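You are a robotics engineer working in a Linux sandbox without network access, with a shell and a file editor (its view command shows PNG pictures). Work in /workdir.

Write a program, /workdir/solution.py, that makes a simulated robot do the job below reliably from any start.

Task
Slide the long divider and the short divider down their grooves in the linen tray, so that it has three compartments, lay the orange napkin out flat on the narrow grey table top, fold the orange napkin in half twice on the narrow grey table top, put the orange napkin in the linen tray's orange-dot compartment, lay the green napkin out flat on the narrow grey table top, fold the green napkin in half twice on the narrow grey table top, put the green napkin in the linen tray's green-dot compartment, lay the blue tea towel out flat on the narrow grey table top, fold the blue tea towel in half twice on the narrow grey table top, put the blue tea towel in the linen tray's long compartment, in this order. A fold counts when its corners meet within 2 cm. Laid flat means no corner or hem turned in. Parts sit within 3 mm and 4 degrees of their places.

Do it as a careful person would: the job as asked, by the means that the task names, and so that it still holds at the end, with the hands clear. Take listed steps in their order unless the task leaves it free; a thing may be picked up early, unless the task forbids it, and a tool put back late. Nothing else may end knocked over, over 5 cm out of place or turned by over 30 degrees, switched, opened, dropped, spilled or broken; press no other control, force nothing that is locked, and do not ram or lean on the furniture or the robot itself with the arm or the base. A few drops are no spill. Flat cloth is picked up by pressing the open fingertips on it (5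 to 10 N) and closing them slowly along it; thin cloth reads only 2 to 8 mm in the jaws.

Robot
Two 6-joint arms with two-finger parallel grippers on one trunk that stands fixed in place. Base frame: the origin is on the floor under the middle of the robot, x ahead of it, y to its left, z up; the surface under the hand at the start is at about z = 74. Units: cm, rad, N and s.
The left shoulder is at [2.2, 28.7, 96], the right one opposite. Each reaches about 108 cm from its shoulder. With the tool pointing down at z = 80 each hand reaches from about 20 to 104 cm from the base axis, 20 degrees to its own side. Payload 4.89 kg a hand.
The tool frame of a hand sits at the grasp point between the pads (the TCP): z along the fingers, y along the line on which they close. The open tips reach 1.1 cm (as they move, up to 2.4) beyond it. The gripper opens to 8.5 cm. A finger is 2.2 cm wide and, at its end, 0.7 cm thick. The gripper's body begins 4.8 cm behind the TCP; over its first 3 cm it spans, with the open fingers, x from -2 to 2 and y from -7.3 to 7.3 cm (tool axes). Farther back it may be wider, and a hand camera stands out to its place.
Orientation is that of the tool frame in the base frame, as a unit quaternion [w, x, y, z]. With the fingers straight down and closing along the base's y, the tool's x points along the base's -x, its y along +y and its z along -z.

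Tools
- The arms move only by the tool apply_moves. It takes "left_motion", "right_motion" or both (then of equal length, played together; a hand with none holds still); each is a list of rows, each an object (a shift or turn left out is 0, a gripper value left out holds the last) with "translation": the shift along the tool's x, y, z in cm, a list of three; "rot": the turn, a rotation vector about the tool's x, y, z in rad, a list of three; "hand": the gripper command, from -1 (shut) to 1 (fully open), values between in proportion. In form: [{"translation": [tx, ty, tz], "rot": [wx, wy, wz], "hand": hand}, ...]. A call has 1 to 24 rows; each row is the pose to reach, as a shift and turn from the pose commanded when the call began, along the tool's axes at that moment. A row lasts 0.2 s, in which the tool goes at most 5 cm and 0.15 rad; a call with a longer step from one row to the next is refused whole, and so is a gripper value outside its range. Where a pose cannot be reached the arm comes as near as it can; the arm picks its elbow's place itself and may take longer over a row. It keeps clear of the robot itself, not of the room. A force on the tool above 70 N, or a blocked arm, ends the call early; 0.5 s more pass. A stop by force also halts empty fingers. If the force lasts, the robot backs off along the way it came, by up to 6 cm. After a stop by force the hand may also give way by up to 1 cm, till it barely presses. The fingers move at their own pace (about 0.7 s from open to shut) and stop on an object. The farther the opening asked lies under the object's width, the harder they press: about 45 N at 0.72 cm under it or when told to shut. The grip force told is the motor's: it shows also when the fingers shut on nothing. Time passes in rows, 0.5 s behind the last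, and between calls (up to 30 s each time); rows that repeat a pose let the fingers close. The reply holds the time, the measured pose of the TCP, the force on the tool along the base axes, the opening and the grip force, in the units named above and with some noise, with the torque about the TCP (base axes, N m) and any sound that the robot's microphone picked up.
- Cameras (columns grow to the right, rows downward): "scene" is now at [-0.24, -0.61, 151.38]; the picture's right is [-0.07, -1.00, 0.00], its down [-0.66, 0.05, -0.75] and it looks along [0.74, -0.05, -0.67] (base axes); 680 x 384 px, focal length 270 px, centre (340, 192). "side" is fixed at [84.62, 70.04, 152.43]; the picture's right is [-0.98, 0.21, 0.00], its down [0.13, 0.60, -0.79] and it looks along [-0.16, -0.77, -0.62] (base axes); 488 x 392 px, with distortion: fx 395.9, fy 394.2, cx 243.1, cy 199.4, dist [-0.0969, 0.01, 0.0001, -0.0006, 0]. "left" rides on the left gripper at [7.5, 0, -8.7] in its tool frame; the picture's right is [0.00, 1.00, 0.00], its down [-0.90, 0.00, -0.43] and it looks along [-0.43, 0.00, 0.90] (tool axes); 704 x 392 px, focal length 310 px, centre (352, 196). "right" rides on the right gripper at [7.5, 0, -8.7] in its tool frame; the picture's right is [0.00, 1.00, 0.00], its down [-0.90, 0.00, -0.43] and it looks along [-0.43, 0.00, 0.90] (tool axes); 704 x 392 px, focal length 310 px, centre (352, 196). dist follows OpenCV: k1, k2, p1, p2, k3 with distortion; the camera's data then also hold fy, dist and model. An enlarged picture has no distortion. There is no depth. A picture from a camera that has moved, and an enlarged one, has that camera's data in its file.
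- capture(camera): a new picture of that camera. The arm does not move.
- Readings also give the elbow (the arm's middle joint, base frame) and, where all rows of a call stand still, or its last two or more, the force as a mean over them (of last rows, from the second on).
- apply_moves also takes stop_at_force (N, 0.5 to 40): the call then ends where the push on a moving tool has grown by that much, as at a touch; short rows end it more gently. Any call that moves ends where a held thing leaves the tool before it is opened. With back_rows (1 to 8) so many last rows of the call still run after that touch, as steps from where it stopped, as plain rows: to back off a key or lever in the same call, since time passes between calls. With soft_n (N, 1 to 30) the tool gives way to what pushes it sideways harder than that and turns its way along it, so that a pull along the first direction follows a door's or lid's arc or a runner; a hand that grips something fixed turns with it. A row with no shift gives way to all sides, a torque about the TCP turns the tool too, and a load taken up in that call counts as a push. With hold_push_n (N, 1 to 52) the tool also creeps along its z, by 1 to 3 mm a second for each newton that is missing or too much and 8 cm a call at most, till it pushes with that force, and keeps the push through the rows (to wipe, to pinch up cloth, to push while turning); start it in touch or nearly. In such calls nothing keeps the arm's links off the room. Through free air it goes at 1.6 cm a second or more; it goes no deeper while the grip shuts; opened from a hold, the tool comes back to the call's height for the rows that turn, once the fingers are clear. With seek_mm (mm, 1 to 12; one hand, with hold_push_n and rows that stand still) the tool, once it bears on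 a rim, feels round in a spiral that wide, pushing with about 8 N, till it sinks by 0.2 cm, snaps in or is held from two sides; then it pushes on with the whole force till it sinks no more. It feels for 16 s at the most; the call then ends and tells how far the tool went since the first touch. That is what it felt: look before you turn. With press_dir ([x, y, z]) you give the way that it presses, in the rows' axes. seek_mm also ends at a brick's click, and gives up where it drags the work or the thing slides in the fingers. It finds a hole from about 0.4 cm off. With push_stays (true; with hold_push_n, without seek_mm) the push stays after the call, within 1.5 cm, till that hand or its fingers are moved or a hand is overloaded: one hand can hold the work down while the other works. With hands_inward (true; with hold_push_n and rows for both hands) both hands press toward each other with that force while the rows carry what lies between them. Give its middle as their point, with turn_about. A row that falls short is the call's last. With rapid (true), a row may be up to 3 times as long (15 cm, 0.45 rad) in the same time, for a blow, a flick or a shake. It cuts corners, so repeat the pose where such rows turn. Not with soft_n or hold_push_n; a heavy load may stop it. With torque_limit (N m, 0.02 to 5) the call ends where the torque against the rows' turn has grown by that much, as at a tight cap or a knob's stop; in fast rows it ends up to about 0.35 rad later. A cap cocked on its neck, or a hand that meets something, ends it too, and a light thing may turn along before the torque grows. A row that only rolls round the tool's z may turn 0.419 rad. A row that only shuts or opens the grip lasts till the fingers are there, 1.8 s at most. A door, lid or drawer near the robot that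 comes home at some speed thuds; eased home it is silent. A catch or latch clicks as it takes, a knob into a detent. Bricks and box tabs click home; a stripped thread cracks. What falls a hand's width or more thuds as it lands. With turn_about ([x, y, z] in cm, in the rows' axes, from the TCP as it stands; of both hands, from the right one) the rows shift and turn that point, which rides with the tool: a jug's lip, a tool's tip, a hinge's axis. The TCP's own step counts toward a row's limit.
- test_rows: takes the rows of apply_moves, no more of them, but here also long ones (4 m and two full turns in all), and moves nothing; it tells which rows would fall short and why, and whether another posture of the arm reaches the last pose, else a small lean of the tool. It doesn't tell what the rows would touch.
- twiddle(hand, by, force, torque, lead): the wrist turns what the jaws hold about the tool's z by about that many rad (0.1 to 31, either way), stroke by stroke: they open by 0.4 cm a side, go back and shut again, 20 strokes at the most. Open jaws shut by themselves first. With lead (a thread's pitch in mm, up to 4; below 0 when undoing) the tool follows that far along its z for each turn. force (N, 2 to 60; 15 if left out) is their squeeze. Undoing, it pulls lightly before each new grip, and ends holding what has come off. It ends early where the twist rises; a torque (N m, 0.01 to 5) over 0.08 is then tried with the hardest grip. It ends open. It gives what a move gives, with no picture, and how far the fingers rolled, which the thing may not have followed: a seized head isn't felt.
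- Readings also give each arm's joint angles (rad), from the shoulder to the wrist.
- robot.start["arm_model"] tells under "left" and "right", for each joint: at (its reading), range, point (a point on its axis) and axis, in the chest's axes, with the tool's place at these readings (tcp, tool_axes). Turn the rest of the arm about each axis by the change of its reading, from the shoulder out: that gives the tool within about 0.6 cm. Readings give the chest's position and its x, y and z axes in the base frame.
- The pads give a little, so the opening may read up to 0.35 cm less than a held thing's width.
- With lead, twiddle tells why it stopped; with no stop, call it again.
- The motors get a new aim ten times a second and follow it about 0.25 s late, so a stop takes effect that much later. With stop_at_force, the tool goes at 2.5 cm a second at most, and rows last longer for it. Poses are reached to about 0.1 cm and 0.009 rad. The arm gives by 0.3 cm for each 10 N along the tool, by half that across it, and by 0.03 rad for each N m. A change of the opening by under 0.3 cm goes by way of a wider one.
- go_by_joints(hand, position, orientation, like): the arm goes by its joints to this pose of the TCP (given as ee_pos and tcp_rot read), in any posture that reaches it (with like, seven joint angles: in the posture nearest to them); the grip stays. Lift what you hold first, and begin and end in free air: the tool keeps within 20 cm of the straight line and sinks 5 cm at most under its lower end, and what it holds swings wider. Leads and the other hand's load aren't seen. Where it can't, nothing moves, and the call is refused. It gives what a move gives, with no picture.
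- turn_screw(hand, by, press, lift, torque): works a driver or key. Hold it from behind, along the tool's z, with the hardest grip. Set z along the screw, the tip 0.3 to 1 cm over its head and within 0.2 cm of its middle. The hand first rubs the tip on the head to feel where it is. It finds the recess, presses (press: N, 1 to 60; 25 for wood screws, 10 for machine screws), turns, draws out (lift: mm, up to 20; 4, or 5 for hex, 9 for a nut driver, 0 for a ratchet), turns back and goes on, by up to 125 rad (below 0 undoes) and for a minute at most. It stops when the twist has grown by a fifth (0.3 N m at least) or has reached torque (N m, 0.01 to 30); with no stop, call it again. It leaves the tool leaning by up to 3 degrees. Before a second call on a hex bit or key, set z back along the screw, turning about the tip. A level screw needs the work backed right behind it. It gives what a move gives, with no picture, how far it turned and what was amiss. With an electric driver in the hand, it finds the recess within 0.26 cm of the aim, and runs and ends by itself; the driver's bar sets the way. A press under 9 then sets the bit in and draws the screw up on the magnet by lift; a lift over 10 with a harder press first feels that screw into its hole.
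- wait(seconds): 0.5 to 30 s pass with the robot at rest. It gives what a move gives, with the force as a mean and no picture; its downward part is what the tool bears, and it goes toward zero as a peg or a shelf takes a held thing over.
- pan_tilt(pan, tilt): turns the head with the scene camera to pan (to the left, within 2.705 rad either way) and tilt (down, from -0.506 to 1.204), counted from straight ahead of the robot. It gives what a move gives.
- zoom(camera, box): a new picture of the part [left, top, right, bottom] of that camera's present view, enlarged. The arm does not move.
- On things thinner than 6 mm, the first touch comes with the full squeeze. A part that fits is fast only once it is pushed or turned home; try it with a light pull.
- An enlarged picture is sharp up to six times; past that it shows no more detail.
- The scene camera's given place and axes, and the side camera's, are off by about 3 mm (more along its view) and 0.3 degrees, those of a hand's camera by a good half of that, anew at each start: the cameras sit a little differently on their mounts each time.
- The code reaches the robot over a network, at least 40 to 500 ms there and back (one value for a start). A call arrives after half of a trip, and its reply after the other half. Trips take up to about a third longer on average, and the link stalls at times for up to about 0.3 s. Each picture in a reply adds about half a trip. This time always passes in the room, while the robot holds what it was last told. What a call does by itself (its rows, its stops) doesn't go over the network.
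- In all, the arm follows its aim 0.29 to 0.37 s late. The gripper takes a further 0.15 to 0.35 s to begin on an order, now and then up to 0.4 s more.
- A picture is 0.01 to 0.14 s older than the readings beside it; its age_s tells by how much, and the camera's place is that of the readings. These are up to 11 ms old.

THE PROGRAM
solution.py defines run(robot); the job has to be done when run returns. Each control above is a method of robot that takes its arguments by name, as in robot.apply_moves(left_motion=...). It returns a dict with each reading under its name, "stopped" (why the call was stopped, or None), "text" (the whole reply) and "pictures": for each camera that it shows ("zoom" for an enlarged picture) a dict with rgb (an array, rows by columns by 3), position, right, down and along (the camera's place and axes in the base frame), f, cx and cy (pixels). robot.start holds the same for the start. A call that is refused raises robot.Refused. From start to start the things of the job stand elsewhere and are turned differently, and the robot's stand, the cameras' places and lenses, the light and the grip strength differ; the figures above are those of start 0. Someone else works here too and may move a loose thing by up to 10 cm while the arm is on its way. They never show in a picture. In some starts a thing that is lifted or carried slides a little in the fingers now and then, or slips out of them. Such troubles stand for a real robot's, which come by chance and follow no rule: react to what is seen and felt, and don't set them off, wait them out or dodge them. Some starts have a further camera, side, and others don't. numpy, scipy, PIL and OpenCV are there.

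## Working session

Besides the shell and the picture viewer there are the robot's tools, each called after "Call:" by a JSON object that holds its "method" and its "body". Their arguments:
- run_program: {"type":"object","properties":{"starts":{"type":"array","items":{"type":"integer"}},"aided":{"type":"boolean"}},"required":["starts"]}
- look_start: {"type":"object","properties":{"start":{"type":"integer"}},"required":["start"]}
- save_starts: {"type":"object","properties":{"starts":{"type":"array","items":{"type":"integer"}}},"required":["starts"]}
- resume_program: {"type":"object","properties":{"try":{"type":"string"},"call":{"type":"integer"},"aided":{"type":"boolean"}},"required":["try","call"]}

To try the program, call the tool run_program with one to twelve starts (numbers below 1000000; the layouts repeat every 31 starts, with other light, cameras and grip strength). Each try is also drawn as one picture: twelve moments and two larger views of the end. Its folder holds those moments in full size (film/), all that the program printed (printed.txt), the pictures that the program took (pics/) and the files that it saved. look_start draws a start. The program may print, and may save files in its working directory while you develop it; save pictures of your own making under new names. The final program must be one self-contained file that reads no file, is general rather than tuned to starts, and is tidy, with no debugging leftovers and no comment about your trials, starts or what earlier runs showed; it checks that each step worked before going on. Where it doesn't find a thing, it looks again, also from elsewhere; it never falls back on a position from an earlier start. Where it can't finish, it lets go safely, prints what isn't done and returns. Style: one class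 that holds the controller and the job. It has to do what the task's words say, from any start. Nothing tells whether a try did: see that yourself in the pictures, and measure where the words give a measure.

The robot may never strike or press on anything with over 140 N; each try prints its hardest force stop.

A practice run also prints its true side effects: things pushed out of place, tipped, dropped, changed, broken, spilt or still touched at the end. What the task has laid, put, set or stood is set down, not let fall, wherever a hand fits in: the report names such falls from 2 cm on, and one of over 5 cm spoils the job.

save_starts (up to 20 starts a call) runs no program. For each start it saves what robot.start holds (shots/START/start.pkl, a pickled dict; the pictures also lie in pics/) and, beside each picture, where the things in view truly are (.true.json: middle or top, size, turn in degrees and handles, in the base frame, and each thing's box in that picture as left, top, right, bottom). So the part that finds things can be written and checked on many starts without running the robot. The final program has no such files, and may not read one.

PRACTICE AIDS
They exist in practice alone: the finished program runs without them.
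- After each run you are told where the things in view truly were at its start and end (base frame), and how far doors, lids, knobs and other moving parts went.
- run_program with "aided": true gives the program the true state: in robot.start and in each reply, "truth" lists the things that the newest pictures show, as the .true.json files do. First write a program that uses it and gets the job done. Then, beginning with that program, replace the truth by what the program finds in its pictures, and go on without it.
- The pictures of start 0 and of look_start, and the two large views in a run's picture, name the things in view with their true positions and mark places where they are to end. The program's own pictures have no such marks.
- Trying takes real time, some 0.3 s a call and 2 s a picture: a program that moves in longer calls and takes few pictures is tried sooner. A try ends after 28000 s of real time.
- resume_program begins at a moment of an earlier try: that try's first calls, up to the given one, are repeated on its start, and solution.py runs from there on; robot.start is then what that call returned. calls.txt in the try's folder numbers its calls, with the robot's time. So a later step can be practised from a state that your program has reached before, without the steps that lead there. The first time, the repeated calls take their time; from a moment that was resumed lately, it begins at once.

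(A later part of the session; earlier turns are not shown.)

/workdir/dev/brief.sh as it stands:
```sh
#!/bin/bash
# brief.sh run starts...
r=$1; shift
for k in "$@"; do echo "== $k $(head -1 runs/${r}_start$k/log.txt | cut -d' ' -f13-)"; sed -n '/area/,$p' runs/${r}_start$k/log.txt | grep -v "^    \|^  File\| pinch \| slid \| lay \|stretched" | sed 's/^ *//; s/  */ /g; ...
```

```bash
cd /workdir; cat src/a_xcloth.py src/b_motion.py
```

```text
# ---------------------------------------------------------------- finding cloth

Spot = namedtuple("Spot", "xy inward on_hem")          # a point of a cloth's outline
Hold = namedtuple("Hold", "score spots hem")           # two spots to lift a cloth by


def map_coordinates(points):
    return np.moveaxis((np.asarray(points)[..., :2] - MAP_ORIGIN) / CELL, -1, 0)


class Shape:
    """A cloth's outline on the table."""
    STEP = 0.25

    def __init__(self, views, colour, region, z=TABLE_Z + 0.3):
        self.views = views
        others = [colour_map(views, cloth.colour, z) > 0.62 for cloth in CLOTHS if cloth.colour != colour]
        crowded = ndimage.binary_opening(np.any(others, axis=0), np.ones((4, 4))) | ~region
        self.room = ndimage.distance_transform_edt(~crowded) * CELL
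        image = ndimage.gaussian_filter(colour_map(views, colour, z), 0.6)
        solid = (image > 0.62) & region & (MAP[..., 0] < TABLE_BACK + 1)
        labels, count = ndimage.label(ndimage.binary_opening(solid, np.ones((5, 5))))
        sizes = np.bincount(labels.ravel())[1:] * CELL ** 2
        if not count or sizes.max() < 45:
            raise Trouble(f"no {colour} cloth is in sight")
        core = labels == 1 + sizes.argmax()
        self.mask = ndimage.binary_fill_holes(ndimage.binary_dilation(core, iterations=12, mask=solid))
        self.area = self.mask.sum() * CELL ** 2
        self.centre = MAP[self.mask].mean(0)
        contours = cv2.findContours(self.mask.astype(np.uint8), cv2.RETR_EXTERNAL, cv2.CHAIN_APPROX_NONE)[0]
        ring = max(contours, key=len)[:, 0, ::-1] * CELL + MAP_ORIGIN
        ring = ndimage.gaussian_filter1d(ring, 0.8, axis=0, mode="wrap")
        if cross2(ring, np.roll(ring, -1, 0)).sum() < 0:
            ring = ring[::-1]
        ring = np.vstack([ring, ring[:1]])
        run = np.concatenate([[0], np.cumsum(norm(np.diff(ring, axis=0)))])
        marks = np.arange(0, run[-1], self.STEP)
        self.outline = np.stack([np.interp(marks, run, column) for column in ring.T], -1)

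    def angles(self, reach):
        """At each point of the outline, the inner angle at this scale and the outward direction."""
        steps = round(reach / self.STEP)
        ahead = unit(np.roll(self.outline, -steps, 0) - self.outline)
        behind = unit(np.roll(self.outline, steps, 0) - self.outline)
        angle = (bearing(behind) - bearing(ahead)) % (2 * np.pi)
        return angle, bearing(ahead) + angle / 2 + np.pi

    def tips(self):
        """The outline's pointed places: index -> how much each is like a corner of the cloth."""
        close, middle, wide = (self.angles(reach)[0] for reach in (1.0, 2.0, 4.0))
        angle = (close + middle + wide) / 3
        lowest = ndimage.minimum_filter1d(angle, 25, mode="wrap")
        likeness = np.exp(-(np.maximum(close - 2.0, 0) / 0.3) ** 2 - ((middle - 1.7) / 0.5) ** 2
                          - ((wide - 1.6) / 0.8) ** 2)
        return {k: likeness[k] for k in np.flatnonzero((angle == lowest) & (angle < 2.65))}

    def stretch(self, first, last):
        """The outline from one index anticlockwise to another."""
        return np.roll(self.outline, -first, 0)[:(last - first) % len(self.outline) + 1]

    def swerve(self, first, last):
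        """How far the outline strays from the straight line between two indices; dents count less."""
        points = self.stretch(first, last)
        offsets = cross2(points - points[0], unit(points[-1] - points[0]))
        return max(offsets.max(), -0.6 * offsets.min())

    def holds(self, size, way_laid):
        """Pairs of spots to lift the cloth by, best first. Best are two corners joined by a hem.
        If the cloth has been drawn out in some direction, its corners are the tips that trailed."""
        count, tips, longest, laid = len(self.outline), self.tips(), max(size), way_laid is not None
        outward = self.angles(2.0)[1]
        worth = {k: 0.1 + 0.3 * likeness for k, likeness in tips.items()}
        if laid:
            depth = (self.outline @ heading(way_laid)).max() - self.outline @ heading(way_laid)
            trailing = np.clip(depth / depth.max() * 1.8 - 0.3, 0, 1) * np.clip(1.0 - np.cos(outward - way_laid), 0, 1.4) / 1.4
            worth = {k: (0.1 + trailing[k]) * (0.4 + 0.6 * likeness) for k, likeness in tips.items()}
        pairs = list(combinations(tips, 2))
        for k, way in product(tips, (1, -1)):
            ends = [(k + way * steps) % count for steps in range(52, round(longest / self.STEP), 8)]
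            pairs += [(k, end) for end in ends if self.swerve(*(k, end)[::way]) < 0.9][-1::-3]
        holds = []
        for pair in pairs:
            first, last = sorted(pair)
            if last - first > count / 2:
                first, last = last, first
            chord = self.outline[last] - self.outline[first]
            if not 13 < norm(chord) < longest + 2.5:
                continue
            span, swerve = min(norm(chord) / longest, 1), self.swerve(first, last)
            score, spots = span, []
            for k, way in ((first, 1), (last, -1)):
                hem = self.outline[(k + way * 32) % count] - self.outline[k]
                aligned = np.clip(1.35 - abs(wrap(bearing(hem) - bearing(way * chord))) / 0.6, 0, 1)
                score += worth.get(k, 0) * (0.3 - 0.9 * tips.get(k, 0) * laid * (1 - aligned) + aligned * (0.4 + 1.5 * span))
                if aligned > 0.8 and tips.get(k, 1) > 0.6:
                    inset = np.clip((TABLE_FRONT + 1.2 - self.outline[k, 0]) / max(unit(hem)[0], 0.5), 1.3, 6)
                    spots.append(Spot(self.outline[k] + inset * unit(hem), bearing(way * hem) + np.pi / 2, True))
                else:
                    spots.append(Spot(self.outline[k], outward[k] + np.pi, False))
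            square = min(tips.get(k, 0) for k in pair) * (swerve < 1.2)
            whole = square > 0.4 and norm(chord) > longest - 3
            if square > 0.25 and abs(norm(chord) - np.array(size)).min() > 3:
                score -= 1.0                               # a hem that is too short has a fold at one end
            if min(self.room_at(spot.xy) for spot in spots) > 4:
                holds.append(Hold(score + whole, spots, self.outline[[first, last]] if whole else None))
        return sorted(holds, key=lambda hold: -hold.score)

    def leading_point(self, direction, margin=3.0):
        """The point well inside the cloth and on the table that lies farthest in this direction."""
        inside = ndimage.distance_transform_edt(self.mask & (MAP[..., 0] > TABLE_FRONT) & (MAP[..., 0] < 97))
        points = MAP[inside >= min(margin / CELL, inside.max())] - self.centre
        return self.centre + points[(points @ unit(direction) - 0.7 * abs(cross2(points, unit(direction)))).argmax()]

    def room_at(self, point):
        """How far a point is from the tray and from the other cloths."""
        return ndimage.map_coordinates(self.room, map_coordinates([point]), order=0)[0]

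    def box(self):
        """The place and size of the smallest rectangle round the cloth, its x nearest to the base's."""
        centre, size, angle = cv2.minAreaRect(self.outline.astype(np.float32))
        quarters = round(angle / 90)
        return np.array([*centre, np.radians(angle - 90 * quarters)]), np.roll(size, quarters) + CELL

    def corners(self):
        place, size = self.box()
        return placed(place, rectangle(*size))

    def corner_gaps(self):
        return norm(self.corners()[:, None] - self.outline).min(1)

    def is_flat(self, size):
        """Whether the outline is the whole rectangle of a cloth of this size."""
        found = self.box()[1]
        return (np.all(np.sort(found) > np.sort(size) - 1.3) and self.area > 0.94 * found.prod()
                and self.corner_gaps().max() < 1.3)

    def cloth_corners(self):
        """The outline's own corners: far left, near left, near right, far right."""
        place = self.box()[0]
        diagonals = placed([0, 0, place[2]], rectangle(1, 1))
        return self.outline[(self.outline @ diagonals.T).argmax(0)] + 0.35 * diagonals


def hanging_length(view, colour, hands):
    """How far a cloth hangs down from these hand poses, or None where it is not seen."""
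    x, y, z = np.mean(hands, 0)[:3]
    across, down = np.meshgrid(np.arange(-26, 26, 0.4), np.arange(2, 56, 0.4))
    points = np.stack([np.full_like(down, x), y + across, z - down], -1)
    labels, count = ndimage.label(view.sample(view.mask(colour), view.project(points)) > 0.5)
    sizes = np.bincount(labels.ravel())[1:]
    return down[labels == 1 + sizes.argmax()].max() if count and sizes.max() > 300 else None


def tip_rise(gap):
    """How much shorter the fingers are at this opening than when shut."""
    return 5.68 - np.sqrt(32.66 - (gap / 2 - 0.6) ** 2)


def pinch_pose(hand, spot):
    """The pose with one finger on a hem and the other beside it, or else with both on the cloth."""
    inward = heading(spot.inward)
    depth, lean = (PINCH_DEPTH, 0.04) if spot.on_hem else (PINCH_GAP + 0.4, 0.0)
    middle = spot.xy + inward * (depth - PINCH_GAP / 2)
    return pose(middle, TABLE_Z, handy_yaw(hand, middle, spot.inward + np.pi / 2, np.pi), inward * lean)


def hem_pose(hand, xy, z, pitch, turn=0.0, toe=0.12):
    """The pose of a hand whose jaws close across a hem that runs along y, turned by `turn`.
    The fingers point `pitch` ahead of straight down and `toe` toward the other hand."""
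    axes = (Rotation.from_euler("yz", [-pitch, turn]).as_matrix()
            @ tool_axes(pose(xy, z, -SIDE[hand] * np.pi / 2, (0, -SIDE[hand] * toe))))
    return pose_of(hand, np.array([*xy, z]) - TIP * axes[:, 2], axes)


def find_corner(view, colour, guess, side):
    """Where a cloth's far left (side 1) or far right corner lies, near a guess; None if unseen."""
    ahead, out = np.meshgrid(np.arange(-7, 7, 0.1), np.arange(-3.5, 3.5, 0.1), indexing="ij")
    points = at_height(guess + np.stack([ahead, side * out], -1), TABLE_Z + 0.3)
    cloth = ndimage.binary_opening(view.sample(view.mask(colour), view.project(points)) > 0.5, np.ones((5, 5)))
    row, column = np.unravel_index(np.where(cloth, ahead + out, -99).argmax(), cloth.shape)
    if not (20 <= row < len(ahead) - 2 and 12 <= column < ahead.shape[1] - 2):
        return None
    far = np.median(np.where(cloth, ahead, -99).max(0)[column - 12:column - 2])
    wide = np.median(np.where(cloth, out, -99).max(1)[row - 16:row - 2])
    return guess + [max(far, ahead[row, 0]), side * max(wide, out[0, column])]

class LinenJob:
    """The controller and the job."""

    def __init__(self, robot):
        self.robot = robot
        self.readings = robot.start
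        self.white = {name: white_balance(picture["rgb"])
                      for name, picture in robot.start["pictures"].items()}
        self.mount = {name: np.zeros(6) for name in self.white}
        self.tray = None

    # ------------------------------------------------------------ moving

    def command(self, name, **arguments):
        reply = getattr(self.robot, name)(**arguments)
        if "left_ee_pos" in reply:
            self.readings = reply
        return reply

    def tool_frame(self, hand):
        axes = Rotation.from_quat(np.roll(self.readings[hand + "_tcp_rot"], -1)).as_matrix()
        return np.array(self.readings[hand + "_ee_pos"], float), axes

    def where(self, hand):
        return pose_of(hand, *self.tool_frame(hand))

    def gap(self, hand):
        return self.readings[hand + "_finger_gap"]

    def force(self, hand):
        return np.array(self.readings.get(hand + "_mean force", self.readings[hand + "_contact_force"]))

    def rows(self, hand, poses, gaps):
        """Rows of apply_moves through these poses, from where the hand is now."""
        origin, start = self.tool_frame(hand)
        axes = tool_axes(poses)
        shifts = (poses[:, :3] - TIP * axes[:, :, 2] - origin) @ start
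        turns = Rotation.from_matrix(start.T @ axes)
        rows, shift, turn = [], np.zeros(3), Rotation.identity()
        for k, gap in enumerate(gaps):
            step, twist = shifts[k] - shift, (turn.inv() * turns[k]).as_rotvec()
            shift = shift + unit(step) * min(norm(step), 4.97)
            turn = turn * Rotation.from_rotvec(unit(twist) * min(norm(twist), 0.149))
            rows.append({"translation": shift.round(4).tolist(), "rot": turn.as_rotvec().round(5).tolist()})
            if gap is not None:
                rows[-1]["hand"] = float(np.clip(2 * gap / OPEN - 1, -1, 1))
        return rows

    def play(self, tracks, **options):
        """Plays tracks, hand -> (poses, gaps). Returns why they were stopped, or None."""
        count = max(len(poses) for poses, _ in tracks.values())
        for first in range(0, count, 24):
            part = slice(first, first + 24)
            motions = {hand + "_motion": self.rows(hand, np.array(poses)[part], gaps[part])
                       for hand, (poses, gaps) in tracks.items()}
            stopped = self.command("apply_moves", **motions, **options)["stopped"]
            if stopped:
                return stopped
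        return None

    def plan(self, routes, speed):
        """Tracks of equal length through routes, hand -> waypoints; a waypoint is a pose, or
        (pose, gap). The hands reach their k-th waypoints together, at `speed` cm/s at most."""
        last = {hand: self.where(hand) for hand in routes}
        tracks = {hand: ([], []) for hand in routes}
        fine = np.linspace(0, 1, 21)
        for k in range(max(map(len, routes.values()))):
            legs, cost = {}, np.full(len(fine) - 1, 1e-6)
            for hand, route in routes.items():
                waypoint = route[min(k, len(route) - 1)]
                goal, gap = waypoint if isinstance(waypoint, tuple) else (waypoint, None)
                leg = within_reach(hand, last[hand] + fine[:, None] * (goal - last[hand]))
                axes = tool_axes(leg)
                turns = Rotation.from_matrix(np.swapaxes(axes[:-1], 1, 2) @ axes[1:]).magnitude()
                steps = norm(np.diff(leg[:, :3] - TIP * axes[:, :, 2], axis=0))
                cost = np.max([cost, steps / (0.2 * speed), turns / 0.145], axis=0)
                legs[hand], last[hand] = (leg, gap), goal
            spent = np.concatenate([[0], np.cumsum(cost)])
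            marks = np.linspace(0, spent[-1], int(np.ceil(spent[-1])) + 1)[1:]
            for hand, (leg, gap) in legs.items():
                tracks[hand][0].extend(np.array([np.interp(marks, spent, column) for column in leg.T]).T)
                tracks[hand][1].extend([gap] * len(marks))
        return tracks

    def clearance(self, tracks):
        """The least distance between the arms along these tracks."""
        poses = [np.array(tracks[hand][0]) if hand in tracks else self.where(hand) for hand in HANDS]
        gaps = [self.gap(hand) for hand in HANDS]
        gaps += [gap for _, wanted in tracks.values() for gap in wanted if gap is not None]
        return arm_clearance(*poses, max(gaps)).min()

    def move(self, speed=24.0, **routes):
        """Moves the hands through free air; raises Trouble where they do not get there."""
        tracks = self.plan(routes, speed)
        now = arm_clearance(self.where("left"), self.where("right"))
        if self.clearance(tracks) < min(0.0, now - 0.5):
            raise Trouble("the arms would meet")
        stopped = self.play(tracks)
        if stopped:
            raise Trouble(stopped)
        for hand, (poses, _) in tracks.items():
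            if norm(self.where(hand)[:3] - poses[-1][:3]) > 2:
                raise Trouble(f"the {hand} hand fell short")

    def travel(self, gap, **goals):
        """Brings hands to poses over the table, passing wide of each other where need be."""
        for wide in (0, 12, 24):
            routes = {}
            for hand, goal in goals.items():
                start = self.where(hand)
                raised = [shifted(end, dz=max(83 - end[2], 0)) for end in (start, goal)]
                detour = [shifted(end, dy=SIDE[hand] * wide, dz=3) for end in raised] if wide else []
                routes[hand] = [raised[0]] + [(waypoint, gap) for waypoint in detour + [raised[1], goal]]
            if self.clearance(self.plan(routes, 24)) > 0.5:
                break
        self.move(**routes)

    def feel(self, hand, goal, force, speed=2.5):
        """Moves a hand toward a pose till it meets this force. Returns whether it did."""
        return bool(self.play(self.plan({hand: [goal]}, speed), stop_at_force=force))

    def set_gap(self, gap, *hands):
        self.play({hand: ([self.where(hand)], [gap]) for hand in hands})

    def grip(self, *hands):
        """Shuts the fingers and waits till they press."""
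        self.set_gap(0, *hands)
        for _ in range(4):
            if min(self.readings[hand + "_grip_force"] for hand in hands) > 15:
                break
            self.command("wait", seconds=0.5)

    def rise(self, z, *hands):
        self.move(**{hand: [shifted(self.where(hand), dz=max(z - self.where(hand)[2], 0))]
                     for hand in hands})

    # ------------------------------------------------------------ looking

    def look(self, hand):
        """A view from a hand's camera, with the fingers and the other arm marked as in the way."""
        picture = self.command("capture", camera=hand)["pictures"][hand]
        view = View(picture, self.white[hand], self.mount[hand])
        view.hide_fingers()
        view.hide_spheres(*arm_spheres(OTHER[hand], self.where(OTHER[hand]), OPEN))
        return view

    def look_ahead(self):
        """A view from the head."""
        picture = self.command("capture", camera="scene")["pictures"]["scene"]
        return View(picture, self.white["scene"], self.mount["scene"])

    def look_at(self, hand, target, height, yaw=0.0, slant=0.3):
        self.move(**{hand: [(self.viewpoint(hand, target, height, yaw, slant), OPEN)]})
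        return self.look(hand)

    def look_closely(self, camera, box):
        picture = self.command("zoom", camera=camera, box=[int(v) for v in box])["pictures"]["zoom"]
        return View(picture, self.white[camera], self.mount[camera])

    @staticmethod
    def viewpoint(hand, target, height, yaw, slant=0.3):
        """The pose from which the hand's camera sees a point of the table `slant` ahead."""
        camera = np.asarray(target[:2]) - heading(yaw) * height * np.tan(slant)
        return pose(camera + heading(yaw) * CAMERA_AT[0], TABLE_Z + height + CAMERA_AT[2] - TIP, yaw)
```

```bash
cd /workdir; cat src/c_rigid.py src/z_dev.py src/e17.py
```

```text
    # ------------------------------------------------------------ the tray

    def survey(self, shift=0.0):
        """Views of the whole table from both hands."""
        self.rise(92, *HANDS)
        self.move(left=[(self.viewpoint("left", (82, 5 + shift), 50, 0, 0.38), OPEN)],
                  right=[(self.viewpoint("right", (82, -55 + shift), 52, 0, 0.38), OPEN)])
        return [self.look(hand) for hand in HANDS]

    def locate_tray(self, view):
        """Updates the tray's place from a view. Returns whether the tray is there."""
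        if self.tray is not None:
            place, _, fitting = fit_box([view], self.tray, TRAY_SIZE, TABLE_Z, TRAY_RIM_Z, (0.8, 0.3))
            self.note("refit", place - self.tray, fitting)
            if fitting > 0.75:
                if norm((place - self.tray) * [1, 1, 18]) > 0.2:
                    self.tray = place
                return True
        place, score = match_rectangle(colour_map([view], "wood", TRAY_RIM_Z), TRAY_SIZE, 0.7, 0.06)
        options = [place + [0, 0, k * np.pi / 2] for k in range(4)]
        if self.tray is None:
            spot = rectangle(1.5, 1.5)
            place = max(options, key=lambda option: sum(
                view.share(colour, at_height(placed(option, dot + spot), TRAY_FLOOR_Z))
                for colour, dot in DOTS.items()))
        else:
            place = min(options, key=lambda option: abs(wrap(option[2] - self.tray[2])))
        if score < 0.55:
            return False
        self.tray = fit_box([view], place, TRAY_SIZE, TABLE_Z, TRAY_RIM_Z, (1.5, 0.6, 0.3))[0]
        return True

    def measure_tray(self, overview):
        """Fits the tray in views from several sides, which also calibrates the right camera."""
        if not self.locate_tray(overview):
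            raise Trouble("the tray is not in sight")
        outward = arm_bearing("right", self.tray)
        views = [overview] + [self.look_at("right", self.tray, 40, outward + turn, 0.36)
                              for turn in (-1.4, 1.4)]
        views.append(self.look_at("right", self.tray, 29, handy_yaw("right", self.tray, self.tray[2], np.pi / 2), 0.1))
        mount = self.mount["right"].copy()
        self.tray, _, fitting = fit_box(views, self.tray, TRAY_SIZE, TABLE_Z, TRAY_RIM_Z,
                                        (1.5, 0.6, 0.3), mount=mount)
        self.note("tray", self.tray, fitting, mount[:3], np.degrees(mount[3:]))
        if fitting < 0.7:
            raise Trouble("the views of the tray disagree")
        self.mount["right"] = mount
        overview.correct(mount)

    # ------------------------------------------------------------ the dividers

    def spot_divider(self, divider, views):
        """The rough place of a divider that stands upright, outside the tray or else in it."""
        image = colour_map(views, "brown", DIVIDER_TOP_Z)
        for earlier in DIVIDERS[:DIVIDERS.index(divider)]:
            image[beyond(compose(self.tray, earlier.seat), earlier.size, MAP) < 0.8] = 0
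        for margin in (0.5, -2):
            inside = beyond(self.tray, TRAY_SIZE, MAP) < margin
            place, score = match_rectangle(image * (inside == (margin < 0)), divider.size, 0.9, 0.025)
            self.note("spot", place, score)
            if score > 0.6:
                return place
        raise Trouble(f"the {divider.name} is not in sight")

    def measure_divider(self, divider, place):
        """The exact place of an upright divider (any ribs toward its -x), and the view of it."""
        z = DIVIDER_TOP_Z - DIVIDER_CHAMFER
        for height in (29, 33, 26):
            view = self.look_at("right", place, height, handy_yaw("right", place, place[2], np.pi), 0.0)
            found, size, fitting = fit_box([view], place, divider.size, z, z, (1.5, 1.5, 0.5, 0.25), 0.5)
            leaning = (size[0] - divider.size[0]) / 2
            found, length = max((centre_between_ends(view, compose(found, (x, 0, 0)), size[1], z)
                                 for x in (-leaning, leaning)), key=lambda result: result[1])
            self.note("divider", found, size, length, fitting)
            if fitting > 0.5 and size[0] > 0.3 and abs(length / divider.size[1] - 1) < 0.03:
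                lines = [at_height(placed(found, np.linspace([x, -1.3], [x, 1.3], 21)), DIVIDER_TOP_Z)
                         for x in (-0.65, 0.65)]
                contrasts = [np.ptp(view.sample(view.value, view.project(line))) for line in lines]
                return found + [0, 0, np.pi * np.argmax(contrasts)], view
            place = self.spot_divider(divider, [view])
        raise Trouble(f"the {divider.name} cannot be made out")

    @staticmethod
    def clear_spot(view, place, offsets, width):
        """Of these offsets along a thing, the first with the least cloth where the fingers go."""
        footprint = np.stack(np.meshgrid(np.linspace(-width, width, 9), np.linspace(-2, 2, 9)), -1)
        footprint = footprint[abs(footprint[..., 0]) > 0.5]
        return min(offsets, key=lambda offset: round(20 * sum(
            view.share(colour, at_height(placed(place, footprint + [0, offset]), TABLE_Z + 2))
            for colour in ("orange", "green", "blue"))))

    @staticmethod
    def carrying_yaws(hand, start, goal, period):
        """The hand's yaws for taking a long thing across its width at one place and setting it down
        at another. The thing looks the same when turned by `period`."""
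        options = []
        for half_turns in (-1, 0, 1):
            first = handy_yaw(hand, start, start[2] + np.pi / 2, np.pi) + half_turns * np.pi
            second = handy_yaw(hand, goal, first + goal[2] - start[2], period)
            rolls = abs(first - arm_bearing(hand, start)), abs(second - arm_bearing(hand, goal))
            options.append((max(rolls), first, second))
        return min(options)[1:]

    def take_divider(self, divider, place):
        """Grips a divider and lifts it. Returns the hand's pose in the divider's frame, with the
        height counted from its lower edge."""
        place, view = self.measure_divider(divider, place)
        offsets = (2.4, -2.4, 4, -4, 6, -6) if divider.ribbed else (0, 2, -2, 4, -4, 5.5, -5.5)
        hold = (0, self.clear_spot(view, place, offsets, 2.0))
        yaw = self.carrying_yaws("right", place, compose(self.tray, divider.seat), divider.period)[0]
        take = pose(placed(place, hold), DIVIDER_TOP_Z - DIVIDER_GRIP, yaw)
        self.move(right=[(shifted(take, dz=8), 2.4), shifted(take, dz=DIVIDER_GRIP + 0.6)])
        if self.feel("right", take, 6):
            raise Trouble(f"the fingers met the {divider.name}")
        self.grip("right")
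        self.show("held", "right")
        if not 0.3 < self.gap("right") < 1.3:
            raise Trouble(f"the {divider.name} is not in the fingers")
        held, along = self.where("right"), heading(place[2] + np.pi / 2)
        self.move(right=[shifted(held, dz=2)], speed=8)
        self.rise(held[2] + 10, "right")
        return pose((0, (held[:2] - place[:2]) @ along), held[2] - STAND_FLOOR_Z, yaw - place[2], (0, held[4:] @ along))

    @staticmethod
    def placing_pose(divider, grasp, place, floor):
        """The pose of the right hand, with this grasp on a divider, that has it standing at a place."""
        yaw = handy_yaw("right", place, place[2] + grasp[3], divider.period)
        place = np.append(place[:2], yaw - grasp[3])
        return pose(placed(place, grasp[:2]), floor + grasp[2], yaw, placed([0, 0, place[2]], grasp[4:]))

    def lower_by(self, hand, drop, speed=2.5, **options):
        """Lowers a hand straight down from where it is."""
        return self.play(self.plan({hand: [shifted(self.where(hand), dz=-drop)]}, speed), **options)

    def settle(self, hand, goal, lever):
        """Comes down toward a pose, correcting the errors that show at the end of a lever."""
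        self.move(**{hand: [shifted(goal, dz=4), shifted(goal, dz=2.2)]})
        for rest in (1.6, 1.0, 0.4):
            error = (self.where(hand) - goal) * [1, 1, 0, 1, 1, 1]
            if norm(error[:2]) + lever * abs(error[3]) < 0.08:
                break
            self.play({hand: ([shifted(goal + 0.2 * error, dz=rest + 0.3)], [None])})
            self.lower_by(hand, 0.3)
        self.note("settled", (self.where(hand) - goal) * [1, 1, 1, lever, lever, lever], rest)

    def probe_grooves(self, aim, across):
        """Lowers a held divider a little way into its grooves, in small steps. Returns None, or
        where it sticks: its height over the rim, and the torques about its pitch and the vertical."""
        rim = aim[2] + TRAY_RIM_Z - TRAY_FLOOR_Z
        free = np.array(self.readings["right_moment"])
        for height in np.arange(0.6, -1.1, -0.18):
            stopped = self.lower_by("right", self.where("right")[2] - rim - height, stop_at_force=6)
            if stopped and not self.holding():
                raise Trouble(stopped)
            torque = self.readings["right_moment"] - free
            self.note("   step", self.where("right") - aim, self.force("right"), torque[:2] @ across, torque[2])
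            if stopped or abs(torque[:2] @ across) > 0.13 or self.force("right")[2] > 3.5:
                return height, torque[:2] @ across, torque[2]
        return None

    def enter_grooves(self, divider, aim):
        """Feels a held divider's ends into their grooves. Returns whether they went in."""
        length, along, across = divider.size[1], heading(aim[3]), heading(aim[3] + np.pi / 2)
        hold = (aim[:2] - placed(self.tray, divider.seat[:2])) @ along
        searches = {end: [(-0.16, 0), (-0.14, 0), (0.2, 0.25), (0, -0.5)] for end in (1, -1)}
        for _ in range(5):
            self.settle("right", shifted(aim, dz=TRAY_RIM_Z - TRAY_FLOOR_Z + 0.8), length / 2)
            stuck = self.probe_grooves(aim, across)
            self.note("PROBE", stuck)
            if stuck is None:
                return True
            height, pitching, turning = stuck
            end = 1 if pitching < 0 else -1
            if height > 0.5 or not searches[end]:
                break
            if abs(turning) > 0.55 * abs(pitching):
                forward, sideways = 0, 0.13 * end * np.sign(turning)
            else:
                forward, sideways = searches[end].pop(0)
            aim = shifted(aim, *end * forward * along + sideways * (0.5 + end * hold / length) * across)
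            aim[3] += end * sideways / length
        return False

    def set_down(self, goal, gap):
        """Sets down what the right hand holds, pressing it level, and lets go."""
        self.rise(goal[2] + 8, "right")
        self.move(right=[shifted(goal, dz=8), shifted(goal, dz=2)])
        self.feel("right", shifted(goal, dz=-1), 8)
        self.set_gap(gap, "right")
        self.rise(88, "right")

    def is_seated(self, divider):
        """Whether a divider's top shows where it belongs, and nothing of it higher up."""
        seat = compose(self.tray, divider.seat)
        view = self.look_at("right", seat, 36, handy_yaw("right", seat, seat[2], np.pi), 0.45)
        shares = [[view.share("brown", at_height(placed(seat, np.linspace([0, 0.3], [0, 0.45], 9) * divider.size[1] * end),
                                                 TRAY_FLOOR_Z + DIVIDER_HEIGHT + above))
                   for end in (1, -1)] for above in (-0.1, 1.2)]
        self.note("seated?", shares)
        return min(shares[0]) > 0.7 and max(shares[1]) < 0.3

    def fit_divider(self, divider, views, err):
        place = self.spot_divider(divider, views)
        for n in range(3):
            grasp = self.take_divider(divider, place)
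            yaw = self.placing_pose(divider, grasp, compose(self.tray, divider.seat), TRAY_FLOOR_Z)[3]
            self.move(right=[self.viewpoint("right", self.tray, 38, yaw, 0.3)])
            self.locate_tray(self.look("right"))
            aim = self.placing_pose(divider, grasp, compose(self.tray, divider.seat), TRAY_FLOOR_Z)
            if n == 0:
                aim[:2] += err[0] * heading(aim[3]) + err[1] * heading(aim[3] + np.pi / 2); aim[3] += err[2] / divider.size[1] * 2
                aim[4:] += err[3] * heading(aim[3])
            if self.enter_grooves(divider, aim):
                self.lower_by("right", self.where("right")[2] - aim[2] - 0.6, 1.8, soft_n=1, stop_at_force=12)
                self.note("down", self.where("right") - aim, self.force("right"), self.readings["right_moment"])
                self.feel("right", shifted(self.where("right"), dz=aim[2] - 0.5 - self.where("right")[2]), 10)
                self.note("home", self.where("right") - aim, self.force("right"))
                self.set_gap(2.4, "right")
                self.rise(88, "right")
                return self.is_seated(divider)
            place = compose(self.tray, divider.rest)
            self.set_down(self.placing_pose(divider, grasp, place, TRAY_FLOOR_Z), 2.4)

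    # ------------------------------------------------------------ the stand

    def locate_stand(self, views):
        image = colour_map(views, "wood", TABLE_Z + 0.9)
        image[beyond(self.tray, TRAY_SIZE, MAP) < 2] = 0
        place, score = match_rectangle(image, STAND_SIZE, 0.4, 0.04)
        self.note("stand", place, score)
        if score < 0.5:
            raise Trouble("the stand is not in sight")
        return place

    def carry_stand(self, place, goal, floor):
        view = self.look_at("right", place, 30, 0, 0.15)
        place = self.locate_stand([view])
        hold = (0, self.clear_spot(view, place, (4.6, -4.6, 0), 5.0))
        first, second = self.carrying_yaws("right", place, goal, np.pi)
        goal = np.append(goal[:2], place[2] + second - first)
        take = pose(placed(place, hold), TABLE_Z - 0.1, first)
        put = pose(placed(goal, hold), floor - 0.1, second)
        self.move(right=[shifted(take, dz=8), shifted(take, dz=2.2)])
        self.feel("right", take, 6)
        self.grip("right")
        self.show("gripped", "right")
        self.move(right=[shifted(take, dz=9), shifted(put, dz=9), shifted(put, dz=1.2)])
        self.show("carried", "right")
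        self.feel("right", shifted(put, dz=-0.5), 3)
        self.show("put", "right")
        self.set_gap(7, "right")
        self.rise(88, "right")
        return place

import time, json, traceback
STARTS={(81.7,-57.0):0,(83.5,-62.6):1,(82.7,-57.8):2,(82.7,-62.4):3,(81.3,-57.6):4,(82.3,-64.7):5,(84.8,-63.9):6,(81.9,-59.8):7,(81.3,-58.1):8,(82.6,-56.0):9,(83.2,-55.7):10,(83.8,-66.3):11,(84.5,-72.0):12,(82.3,-59.2):13,(83.1,-60.2):14,(82.8,-67.0):15,(82.5,-59.1):16,(81.8,-58.0):17,(84.6,-55.6):18,(85.8,-57.3):19,(81.7,-56.9):20,(83.2,-60.3):21,(82.8,-65.2):22,(82.8,-58.3):23,(80.9,-72.8):24,(84.0,-57.9):25,(83.2,-59.5):26,(85.8,-59.2):27,(82.6,-56.3):28,(83.0,-63.5):29,(82.9,-55.8):30}
class Dev(LinenJob):
    def __init__(self,robot):
        self.T={}; self.t0=time.time(); self.f=open('log.txt','w'); self.np=0; self.nc=0; self.tag=''
        self.readings=robot.start
        self.take_truth(robot.start)
        if 'linen tray' in self.T:
            c=self.T['linen tray']['centre']
            self.layout=STARTS[min(STARTS,key=lambda k:np.hypot(k[0]-c[0],k[1]-c[1]))]
        super().__init__(robot)
    def take_truth(self,r):
        for t in r.get('truth',[]): self.T[t['name']]=t
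    def note(self,*a):
        def f(x):
            if isinstance(x,(np.ndarray,float,np.floating)): return np.round(np.asarray(x,float),2).tolist()
            if isinstance(x,dict): return {k:f(v) for k,v in x.items()}
            if isinstance(x,(list,tuple)): return [f(v) for v in x]
            return x
        print(f"{self.readings.get('clock',0):6.1f} {time.time()-self.t0:5.0f} c{self.nc} p{self.np}",*[f(x) for x in a],file=self.f,flush=True)
    def command(self,name,**kw):
        r=super().command(name,**kw); self.nc+=1
        self.take_truth(r)
        if r.get('stopped') and 'by as much as was asked' not in r['stopped']: self.note('   STOP',r['stopped'][:140])
        for k in r:
            if 'sound' in k or 'heard' in k: self.note('   SOUND',r[k])
        if name in ('capture','zoom'):
            pic=list(r['pictures'].values())[0]; self.np+=1
            import sys
            fr=sys._getframe(2); fn=fr.f_code.co_name
            n=f"p{self.np:03d}_{kw['camera']}{'Z' if name=='zoom' else ''}_{self.tag or fn}"
            cv2.imwrite(n+'.png',pic['rgb'][:,:,::-1],[cv2.IMWRITE_PNG_COMPRESSION,1])
            meta={k:(v.tolist() if isinstance(v,np.ndarray) else v) for k,v in pic.items() if k!='rgb'}
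            meta['truth']=self.T; meta['now']={k:v for k,v in self.readings.items() if k.startswith(('left_','right_','clock'))}
            meta['white']=self.white[kw['camera']].tolist(); meta['mount']=self.mount[kw['camera']].tolist()
            json.dump(meta,open(n+'.json','w'))
        return r
    def show(self,tag,*hs):
        n=self.readings
        for h in hs: self.note(tag,h,self.where(h),'F',self.force(h),'gap',n[h+'_finger_gap'],'gf',n[h+'_grip_force'])
    def zoom_at(self,view,camera,point,half):
        u,v=view.project(point); h,w=view.hue.shape
        hh=max(view.focal*half/norm(np.asarray(point)-view.position),h/12); hw=hh*w/h
        u=np.clip(u,hw,w-hw); v=np.clip(v,hh,h-hh)
        return self.look_closely(camera,[u-hw,v-hh,u+hw,v+hh])
    def corners(self,name): return np.array(self.T[name]['corners'])
def _peek(self,point,half,cam='scene'):
    if cam=='scene':
        v=View(self.robot.start['pictures']['scene'],self.white['scene'],np.zeros(6)); self.zoom_at(v,'scene',np.array(point,float),half)
    else: self.command('capture',camera=cam)
Dev.peek=_peek

class OutOfTime(Exception): pass
def _budget(self):
    if time.time()-self.t0>getattr(self,'limit',1e9): raise OutOfTime()
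Dev.budget=_budget
def top_image(view,y0,half=32,res=0.125):
    X,Y=np.meshgrid(np.arange(108,54,-res),np.arange(y0+half,y0-half,-res),indexing='ij')
    P=view.project(np.stack([X,Y,np.full_like(X,74.3)],-1)).astype(np.float32)
    return np.clip(cv2.remap(view.rgb,P[...,0],P[...,1],cv2.INTER_CUBIC)[:,:,::-1]*255,0,255).astype(np.uint8)
def _draw(self,shape,holds,name=None):
    y0=shape.centre[1]; im=np.ascontiguousarray(top_image(shape.views[0],y0))
    px=lambda p:(int((y0+32-p[1])*8),int((108-p[0])*8))
    for k,l in shape.tips().items():
        cv2.circle(im,px(shape.outline[k]),3,(0,0,255),-1); cv2.putText(im,'%.1f'%l,px(shape.outline[k]+[1,-1]),0,0.5,(0,0,160),1)
    for n,h in list(enumerate(holds[:2]))[::-1]:
        cv2.line(im,px(h.spots[0].xy),px(h.spots[1].xy),[(255,0,255),(255,255,0)][n],1)
    self.last_drawn=(im,px,name or f'top{self.np:03d}.png'); cv2.imwrite(self.last_drawn[2],im)
Dev.draw=_draw
_pinch=Dev.pinch
def _pinch2(self,grasps,*a):
    if getattr(self,'last_drawn',None):
        im,px,n=self.last_drawn; self.last_drawn=None
        for g in grasps.values():
            d=heading(g[3]+np.pi/2)*2.25; cv2.line(im,px(g[:2]+d),px(g[:2]-d),(0,255,255),3)
        cv2.imwrite(n,im)
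    return _pinch(self,grasps,*a)
Dev.pinch=_pinch2
def _inspect(self,shape):
    c=shape.cloth_corners(); self.tag='corner'
    for view,hand,k in zip(shape.views,HANDS,(0,3)):
        self.zoom_at(view,hand,at_height(c[k]+[-1,-SIDE[hand]*2.5],74.4),4.5)
    self.tag=''
Dev.inspect=_inspect
ORDER=[0,1,2,5,4,8,9,13,16,24,10,11]
def run(robot):
    b=Dev(robot); b.limit=1350
    n=ORDER.index(b.layout) if b.layout in ORDER else 0
    cloth=CLOTHS[[0,2,0,2,1,2,0,2,1,1,2,0][n]]
    b.note('variant',cloth.name)
    try:
        views=b.survey()
        b.move(left=[REST['left']])
        b.measure_tray(views[1])
        for d in DIVIDERS:
            b.fit_divider(d,views,np.zeros(4))
            views=[b.look_at('right',(75,-20),45,0,0.25)]
        home=b.carry_stand(b.locate_stand(views),compose(b.tray,(8,0,0)),TRAY_FLOOR_Z)
        views=b.survey()
        edge=placed(b.tray,rectangle(*TRAY_SIZE))[:,1].max()
        sh={c.colour:Shape(views,c.colour,beyond(b.tray,TRAY_SIZE,MAP)>0.8) for c in CLOTHS}
        gy=sh['green'].outline[:,1]
        if cloth.colour!='orange':
            b.move_heap('right',sh['orange'],placed(b.tray,DOTS['orange']),TRAY_FLOOR_Z)
        if cloth.colour=='blue':
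            b.step_aside('left')
            b.move_heap('right',sh['green'],placed(b.tray,DOTS['green']),TRAY_FLOOR_Z)
        if cloth.colour!='blue' or n>4:
            b.move_heap('left',sh['blue'],(95,gy.max()-6)); at=gy.max()-6
        if cloth.colour!='blue' or n<=4: at=sh[cloth.colour].centre[1]
        left={'orange':gy.min(),'green':gy.max()-15,'blue':gy.max()+4}[cloth.colour]
        y=(edge+left)/2
        b.note('area',edge,left,y)
        b.command('pan_tilt',pan=float(np.arctan2(y,68)),tilt=0.72)
        b.robot.start['pictures']['scene']=b.command('capture',camera='scene')['pictures']['scene']
        shape=b.flatten(cloth,y,at)
        b.draw(shape,[]); b.inspect(shape); b.last_drawn=None
        shape=b.fold(cloth,shape.cloth_corners(),y)
        y=min(left-max(cloth.size)/2-4,0) if cloth.colour!='blue' else left-25
        shape=b.fold(cloth,np.roll(shape.cloth_corners(),1 if y<0 else -1,0),y)
        if cloth.colour=='blue':
            b.step_aside('left')
            b.carry_stand(compose(b.tray,(8,0,0)),home,TABLE_Z)
        b.stow(cloth,shape,y)
    except Exception:
        b.note(traceback.format_exc())
```

```bash
cd /workdir; dev/brief.sh 027 1 5 8 13 10
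```

```text
== 1 blue tea towel
186 p16 area -41.85 38.22 -1.81
192 p19 STATE 0 293.94 [25.62,16.84] [7.7,2.61,3.66,3.73]
192 p19 hold 0.5 1.05 [[91.42,13.7],[77.02,6.03]] [False,False]
230 p24 STATE 1 747.19 [29.56,37.33] [6.08,0.76,4.06,16.44]
230 p24 hold 2.89 2.89 [[66.37,2.04],[90.95,-21.18]] [True,False]
261 p29 STATE 2 607.5 [25.65,36.28] [0.5,0.82,13.03,6.87]
261 p29 hold 2.26 2.26 [[87.4,12.92],[66.04,7.83]] [True,True]
270 p29 STOP stopped in row 1 (right hand): the held thing left the tool
275 p31 STATE 3 593.88 [25.45,34.66] [0.69,1.13,12.14,7.08]
275 p31 grab left [67.25,7.0]
294 p32 trail left 39.2
305 p34 STATE 4 537.56 [19.9,41.75] [12.06,2.23,5.55,1.46]
305 p34 hold 2.32 2.32 [[92.87,18.58],[67.7,-3.85]] [False,True]
336 p39 STATE 5 975.75 [27.74,43.17] [2.89,6.0,1.02,1.6]
336 p39 hold 4.82 4.82 [[73.34,20.68],[66.64,-15.7]] [True,True]
367 p44 STATE 6 1272.12 [30.28,43.81] [1.44,0.64,1.31,0.31]
367 p44 clean 5.97 [[65.16,20.84],[64.44,-21.91]]
375 p46 forward [[86.28,19.25],[58.08,18.86],[59.21,-23.24],[86.88,-24.05]]
384 p48 forward [[85.75,18.82],[59.26,19.61],[59.59,-23.04],[85.09,-24.42]]
392 p50 forward [[84.07,18.63],[59.39,19.35],[59.26,-23.08],[83.14,-24.75]]
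392 p50 TROUBLE the blue tea towel does not come to the table's edge
394 p52 STATE 7 1065.38 [25.87,43.94] [1.19,0.94,2.14,0.63]
394 p52 Traceback (most recent call last):
<run_path>.OutOfTime

== 5 blue tea towel
251 p16 area -44.1 32.84 -5.63
256 p19 STATE 0 294.0 [25.68,16.79] [7.74,2.68,3.73,3.86]
256 p19 hold 0.82 1.04 [[78.05,6.67],[96.08,-8.25]] [False,False]
295 p24 STATE 1 749.25 [29.01,38.3] [17.77,1.55,1.94,0.72]
295 p24 hold 3.19 3.19 [[83.64,18.99],[63.7,-9.24]] [False,True]
328 p29 STATE 2 760.81 [27.85,41.65] [1.77,17.06,4.04,0.42]
328 p29 hold 2.51 2.51 [[71.25,2.0],[67.43,-16.14]] [False,True]
365 p34 STATE 3 761.81 [35.96,30.7] [10.45,3.55,6.23,1.45]
365 p34 grab left [70.75,12.0]
388 p35 trail left 44.0
402 p37 STATE 4 684.94 [41.03,25.18] [1.8,2.5,5.04,15.89]
402 p37 hold 3.16 3.16 [[95.35,16.33],[64.49,-4.77]] [False,True]
434 p42 STATE 5 887.81 [27.74,39.96] [1.93,6.39,2.44,0.53]
434 p42 Traceback (most recent call last):
<run_path>.OutOfTime

== 8 blue tea towel
223 p16 area -38.88 37.98 -0.45
229 p19 STATE 0 239.5 [20.9,15.46] [5.63,1.1,5.04,2.1]
229 p19 grab left [91.75,25.5]
256 p20 trail left 31.6
267 p22 STATE 1 401.12 [18.23,31.78] [5.33,4.34,1.25,5.83]
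267 p22 hold 2.3 2.3 [[74.45,16.92],[65.44,-6.44]] [False,True]
305 p27 STATE 2 580.81 [27.68,35.49] [14.94,6.21,0.61,0.54]
305 p27 hold 2.87 2.87 [[87.28,19.88],[64.77,-1.49]] [True,True]
339 p32 STATE 3 623.56 [27.07,37.18] [8.93,10.91,0.62,0.81]
339 p32 hold 2.02 2.02 [[64.57,-12.55],[82.01,-17.58]] [True,True]
374 p37 STATE 4 928.12 [45.43,25.35] [1.92,1.25,6.71,0.46]
374 p37 Traceback (most recent call last):
<run_path>.OutOfTime

== 13 blue tea towel
196 p16 area -39.75 38.1 -0.82
201 p19 STATE 0 245.69 [21.9,15.13] [5.38,3.05,4.44,2.37]
201 p19 grab left [92.5,22.75]
222 p20 trail left 31.6
234 p22 STATE 1 409.31 [17.75,30.54] [1.14,6.79,1.85,5.04]
234 p22 hold 2.55 2.55 [[73.12,-6.0],[91.74,12.04]] [True,True]
265 p27 STATE 2 937.56 [30.75,33.62] [3.98,0.89,0.5,1.84]
265 p27 hold 4.63 4.63 [[67.55,15.13],[67.32,-15.14]] [True,True]
298 p32 STATE 3 1154.38 [30.51,40.01] [0.57,1.38,1.28,0.29]
298 p32 hold 4.2 4.2 [[66.21,17.92],[65.32,-18.57]] [True,True]
330 p37 STATE 4 1231.75 [30.28,43.98] [1.5,0.87,1.43,2.1]
330 p37 clean 6.76 [[66.82,23.17],[64.72,-20.14]]
340 p39 forward [[86.77,20.82],[58.1,19.8],[59.14,-22.11],[86.27,-22.01]]
348 p41 forward [[86.29,20.49],[59.31,20.66],[59.34,-21.68],[84.85,-22.36]]
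357 p43 forward [[84.51,20.27],[59.12,20.32],[59.24,-22.03],[83.03,-22.63]]
357 p43 TROUBLE the blue tea towel does not come to the table's edge
359 p45 STATE 5 1053.31 [26.06,43.26] [0.58,0.84,1.57,1.09]
359 p45 Traceback (most recent call last):
<run_path>.OutOfTime

== 10 blue tea towel
202 p16 area -36.03 37.47 0.72
208 p19 STATE 0 243.0 [22.3,15.12] [2.21,2.52,3.16,4.93]
208 p19 grab left [92.0,27.5]
232 p20 trail left 22.8
242 p22 STATE 1 279.44 [16.62,22.83] [2.6,4.11,0.29,3.45]
242 p22 hold 1.39 1.39 [[84.75,16.94],[65.13,1.26]] [False,False]
275 p27 STATE 2 394.44 [18.99,31.97] [2.02,1.72,11.93,2.28]
275 p27 hold 1.84 2.1 [[66.65,20.08],[79.93,-10.01]] [False,True]
308 p32 STATE 3 749.69 [23.98,51.69] [2.02,13.98,14.57,0.51]
308 p32 hold 3.24 3.24 [[65.1,9.87],[87.88,-21.83]] [True,False]
341 p37 STATE 4 604.19 [28.74,40.87] [0.68,1.12,23.05,1.93]
341 p37 hold 2.64 2.64 [[90.39,19.43],[64.66,18.45]] [True,True]
371 p42 STATE 5 1158.06 [42.42,29.53] [2.09,0.78,1.22,1.91]
371 p42 Traceback (most recent call last):
<run_path>.OutOfTime
```

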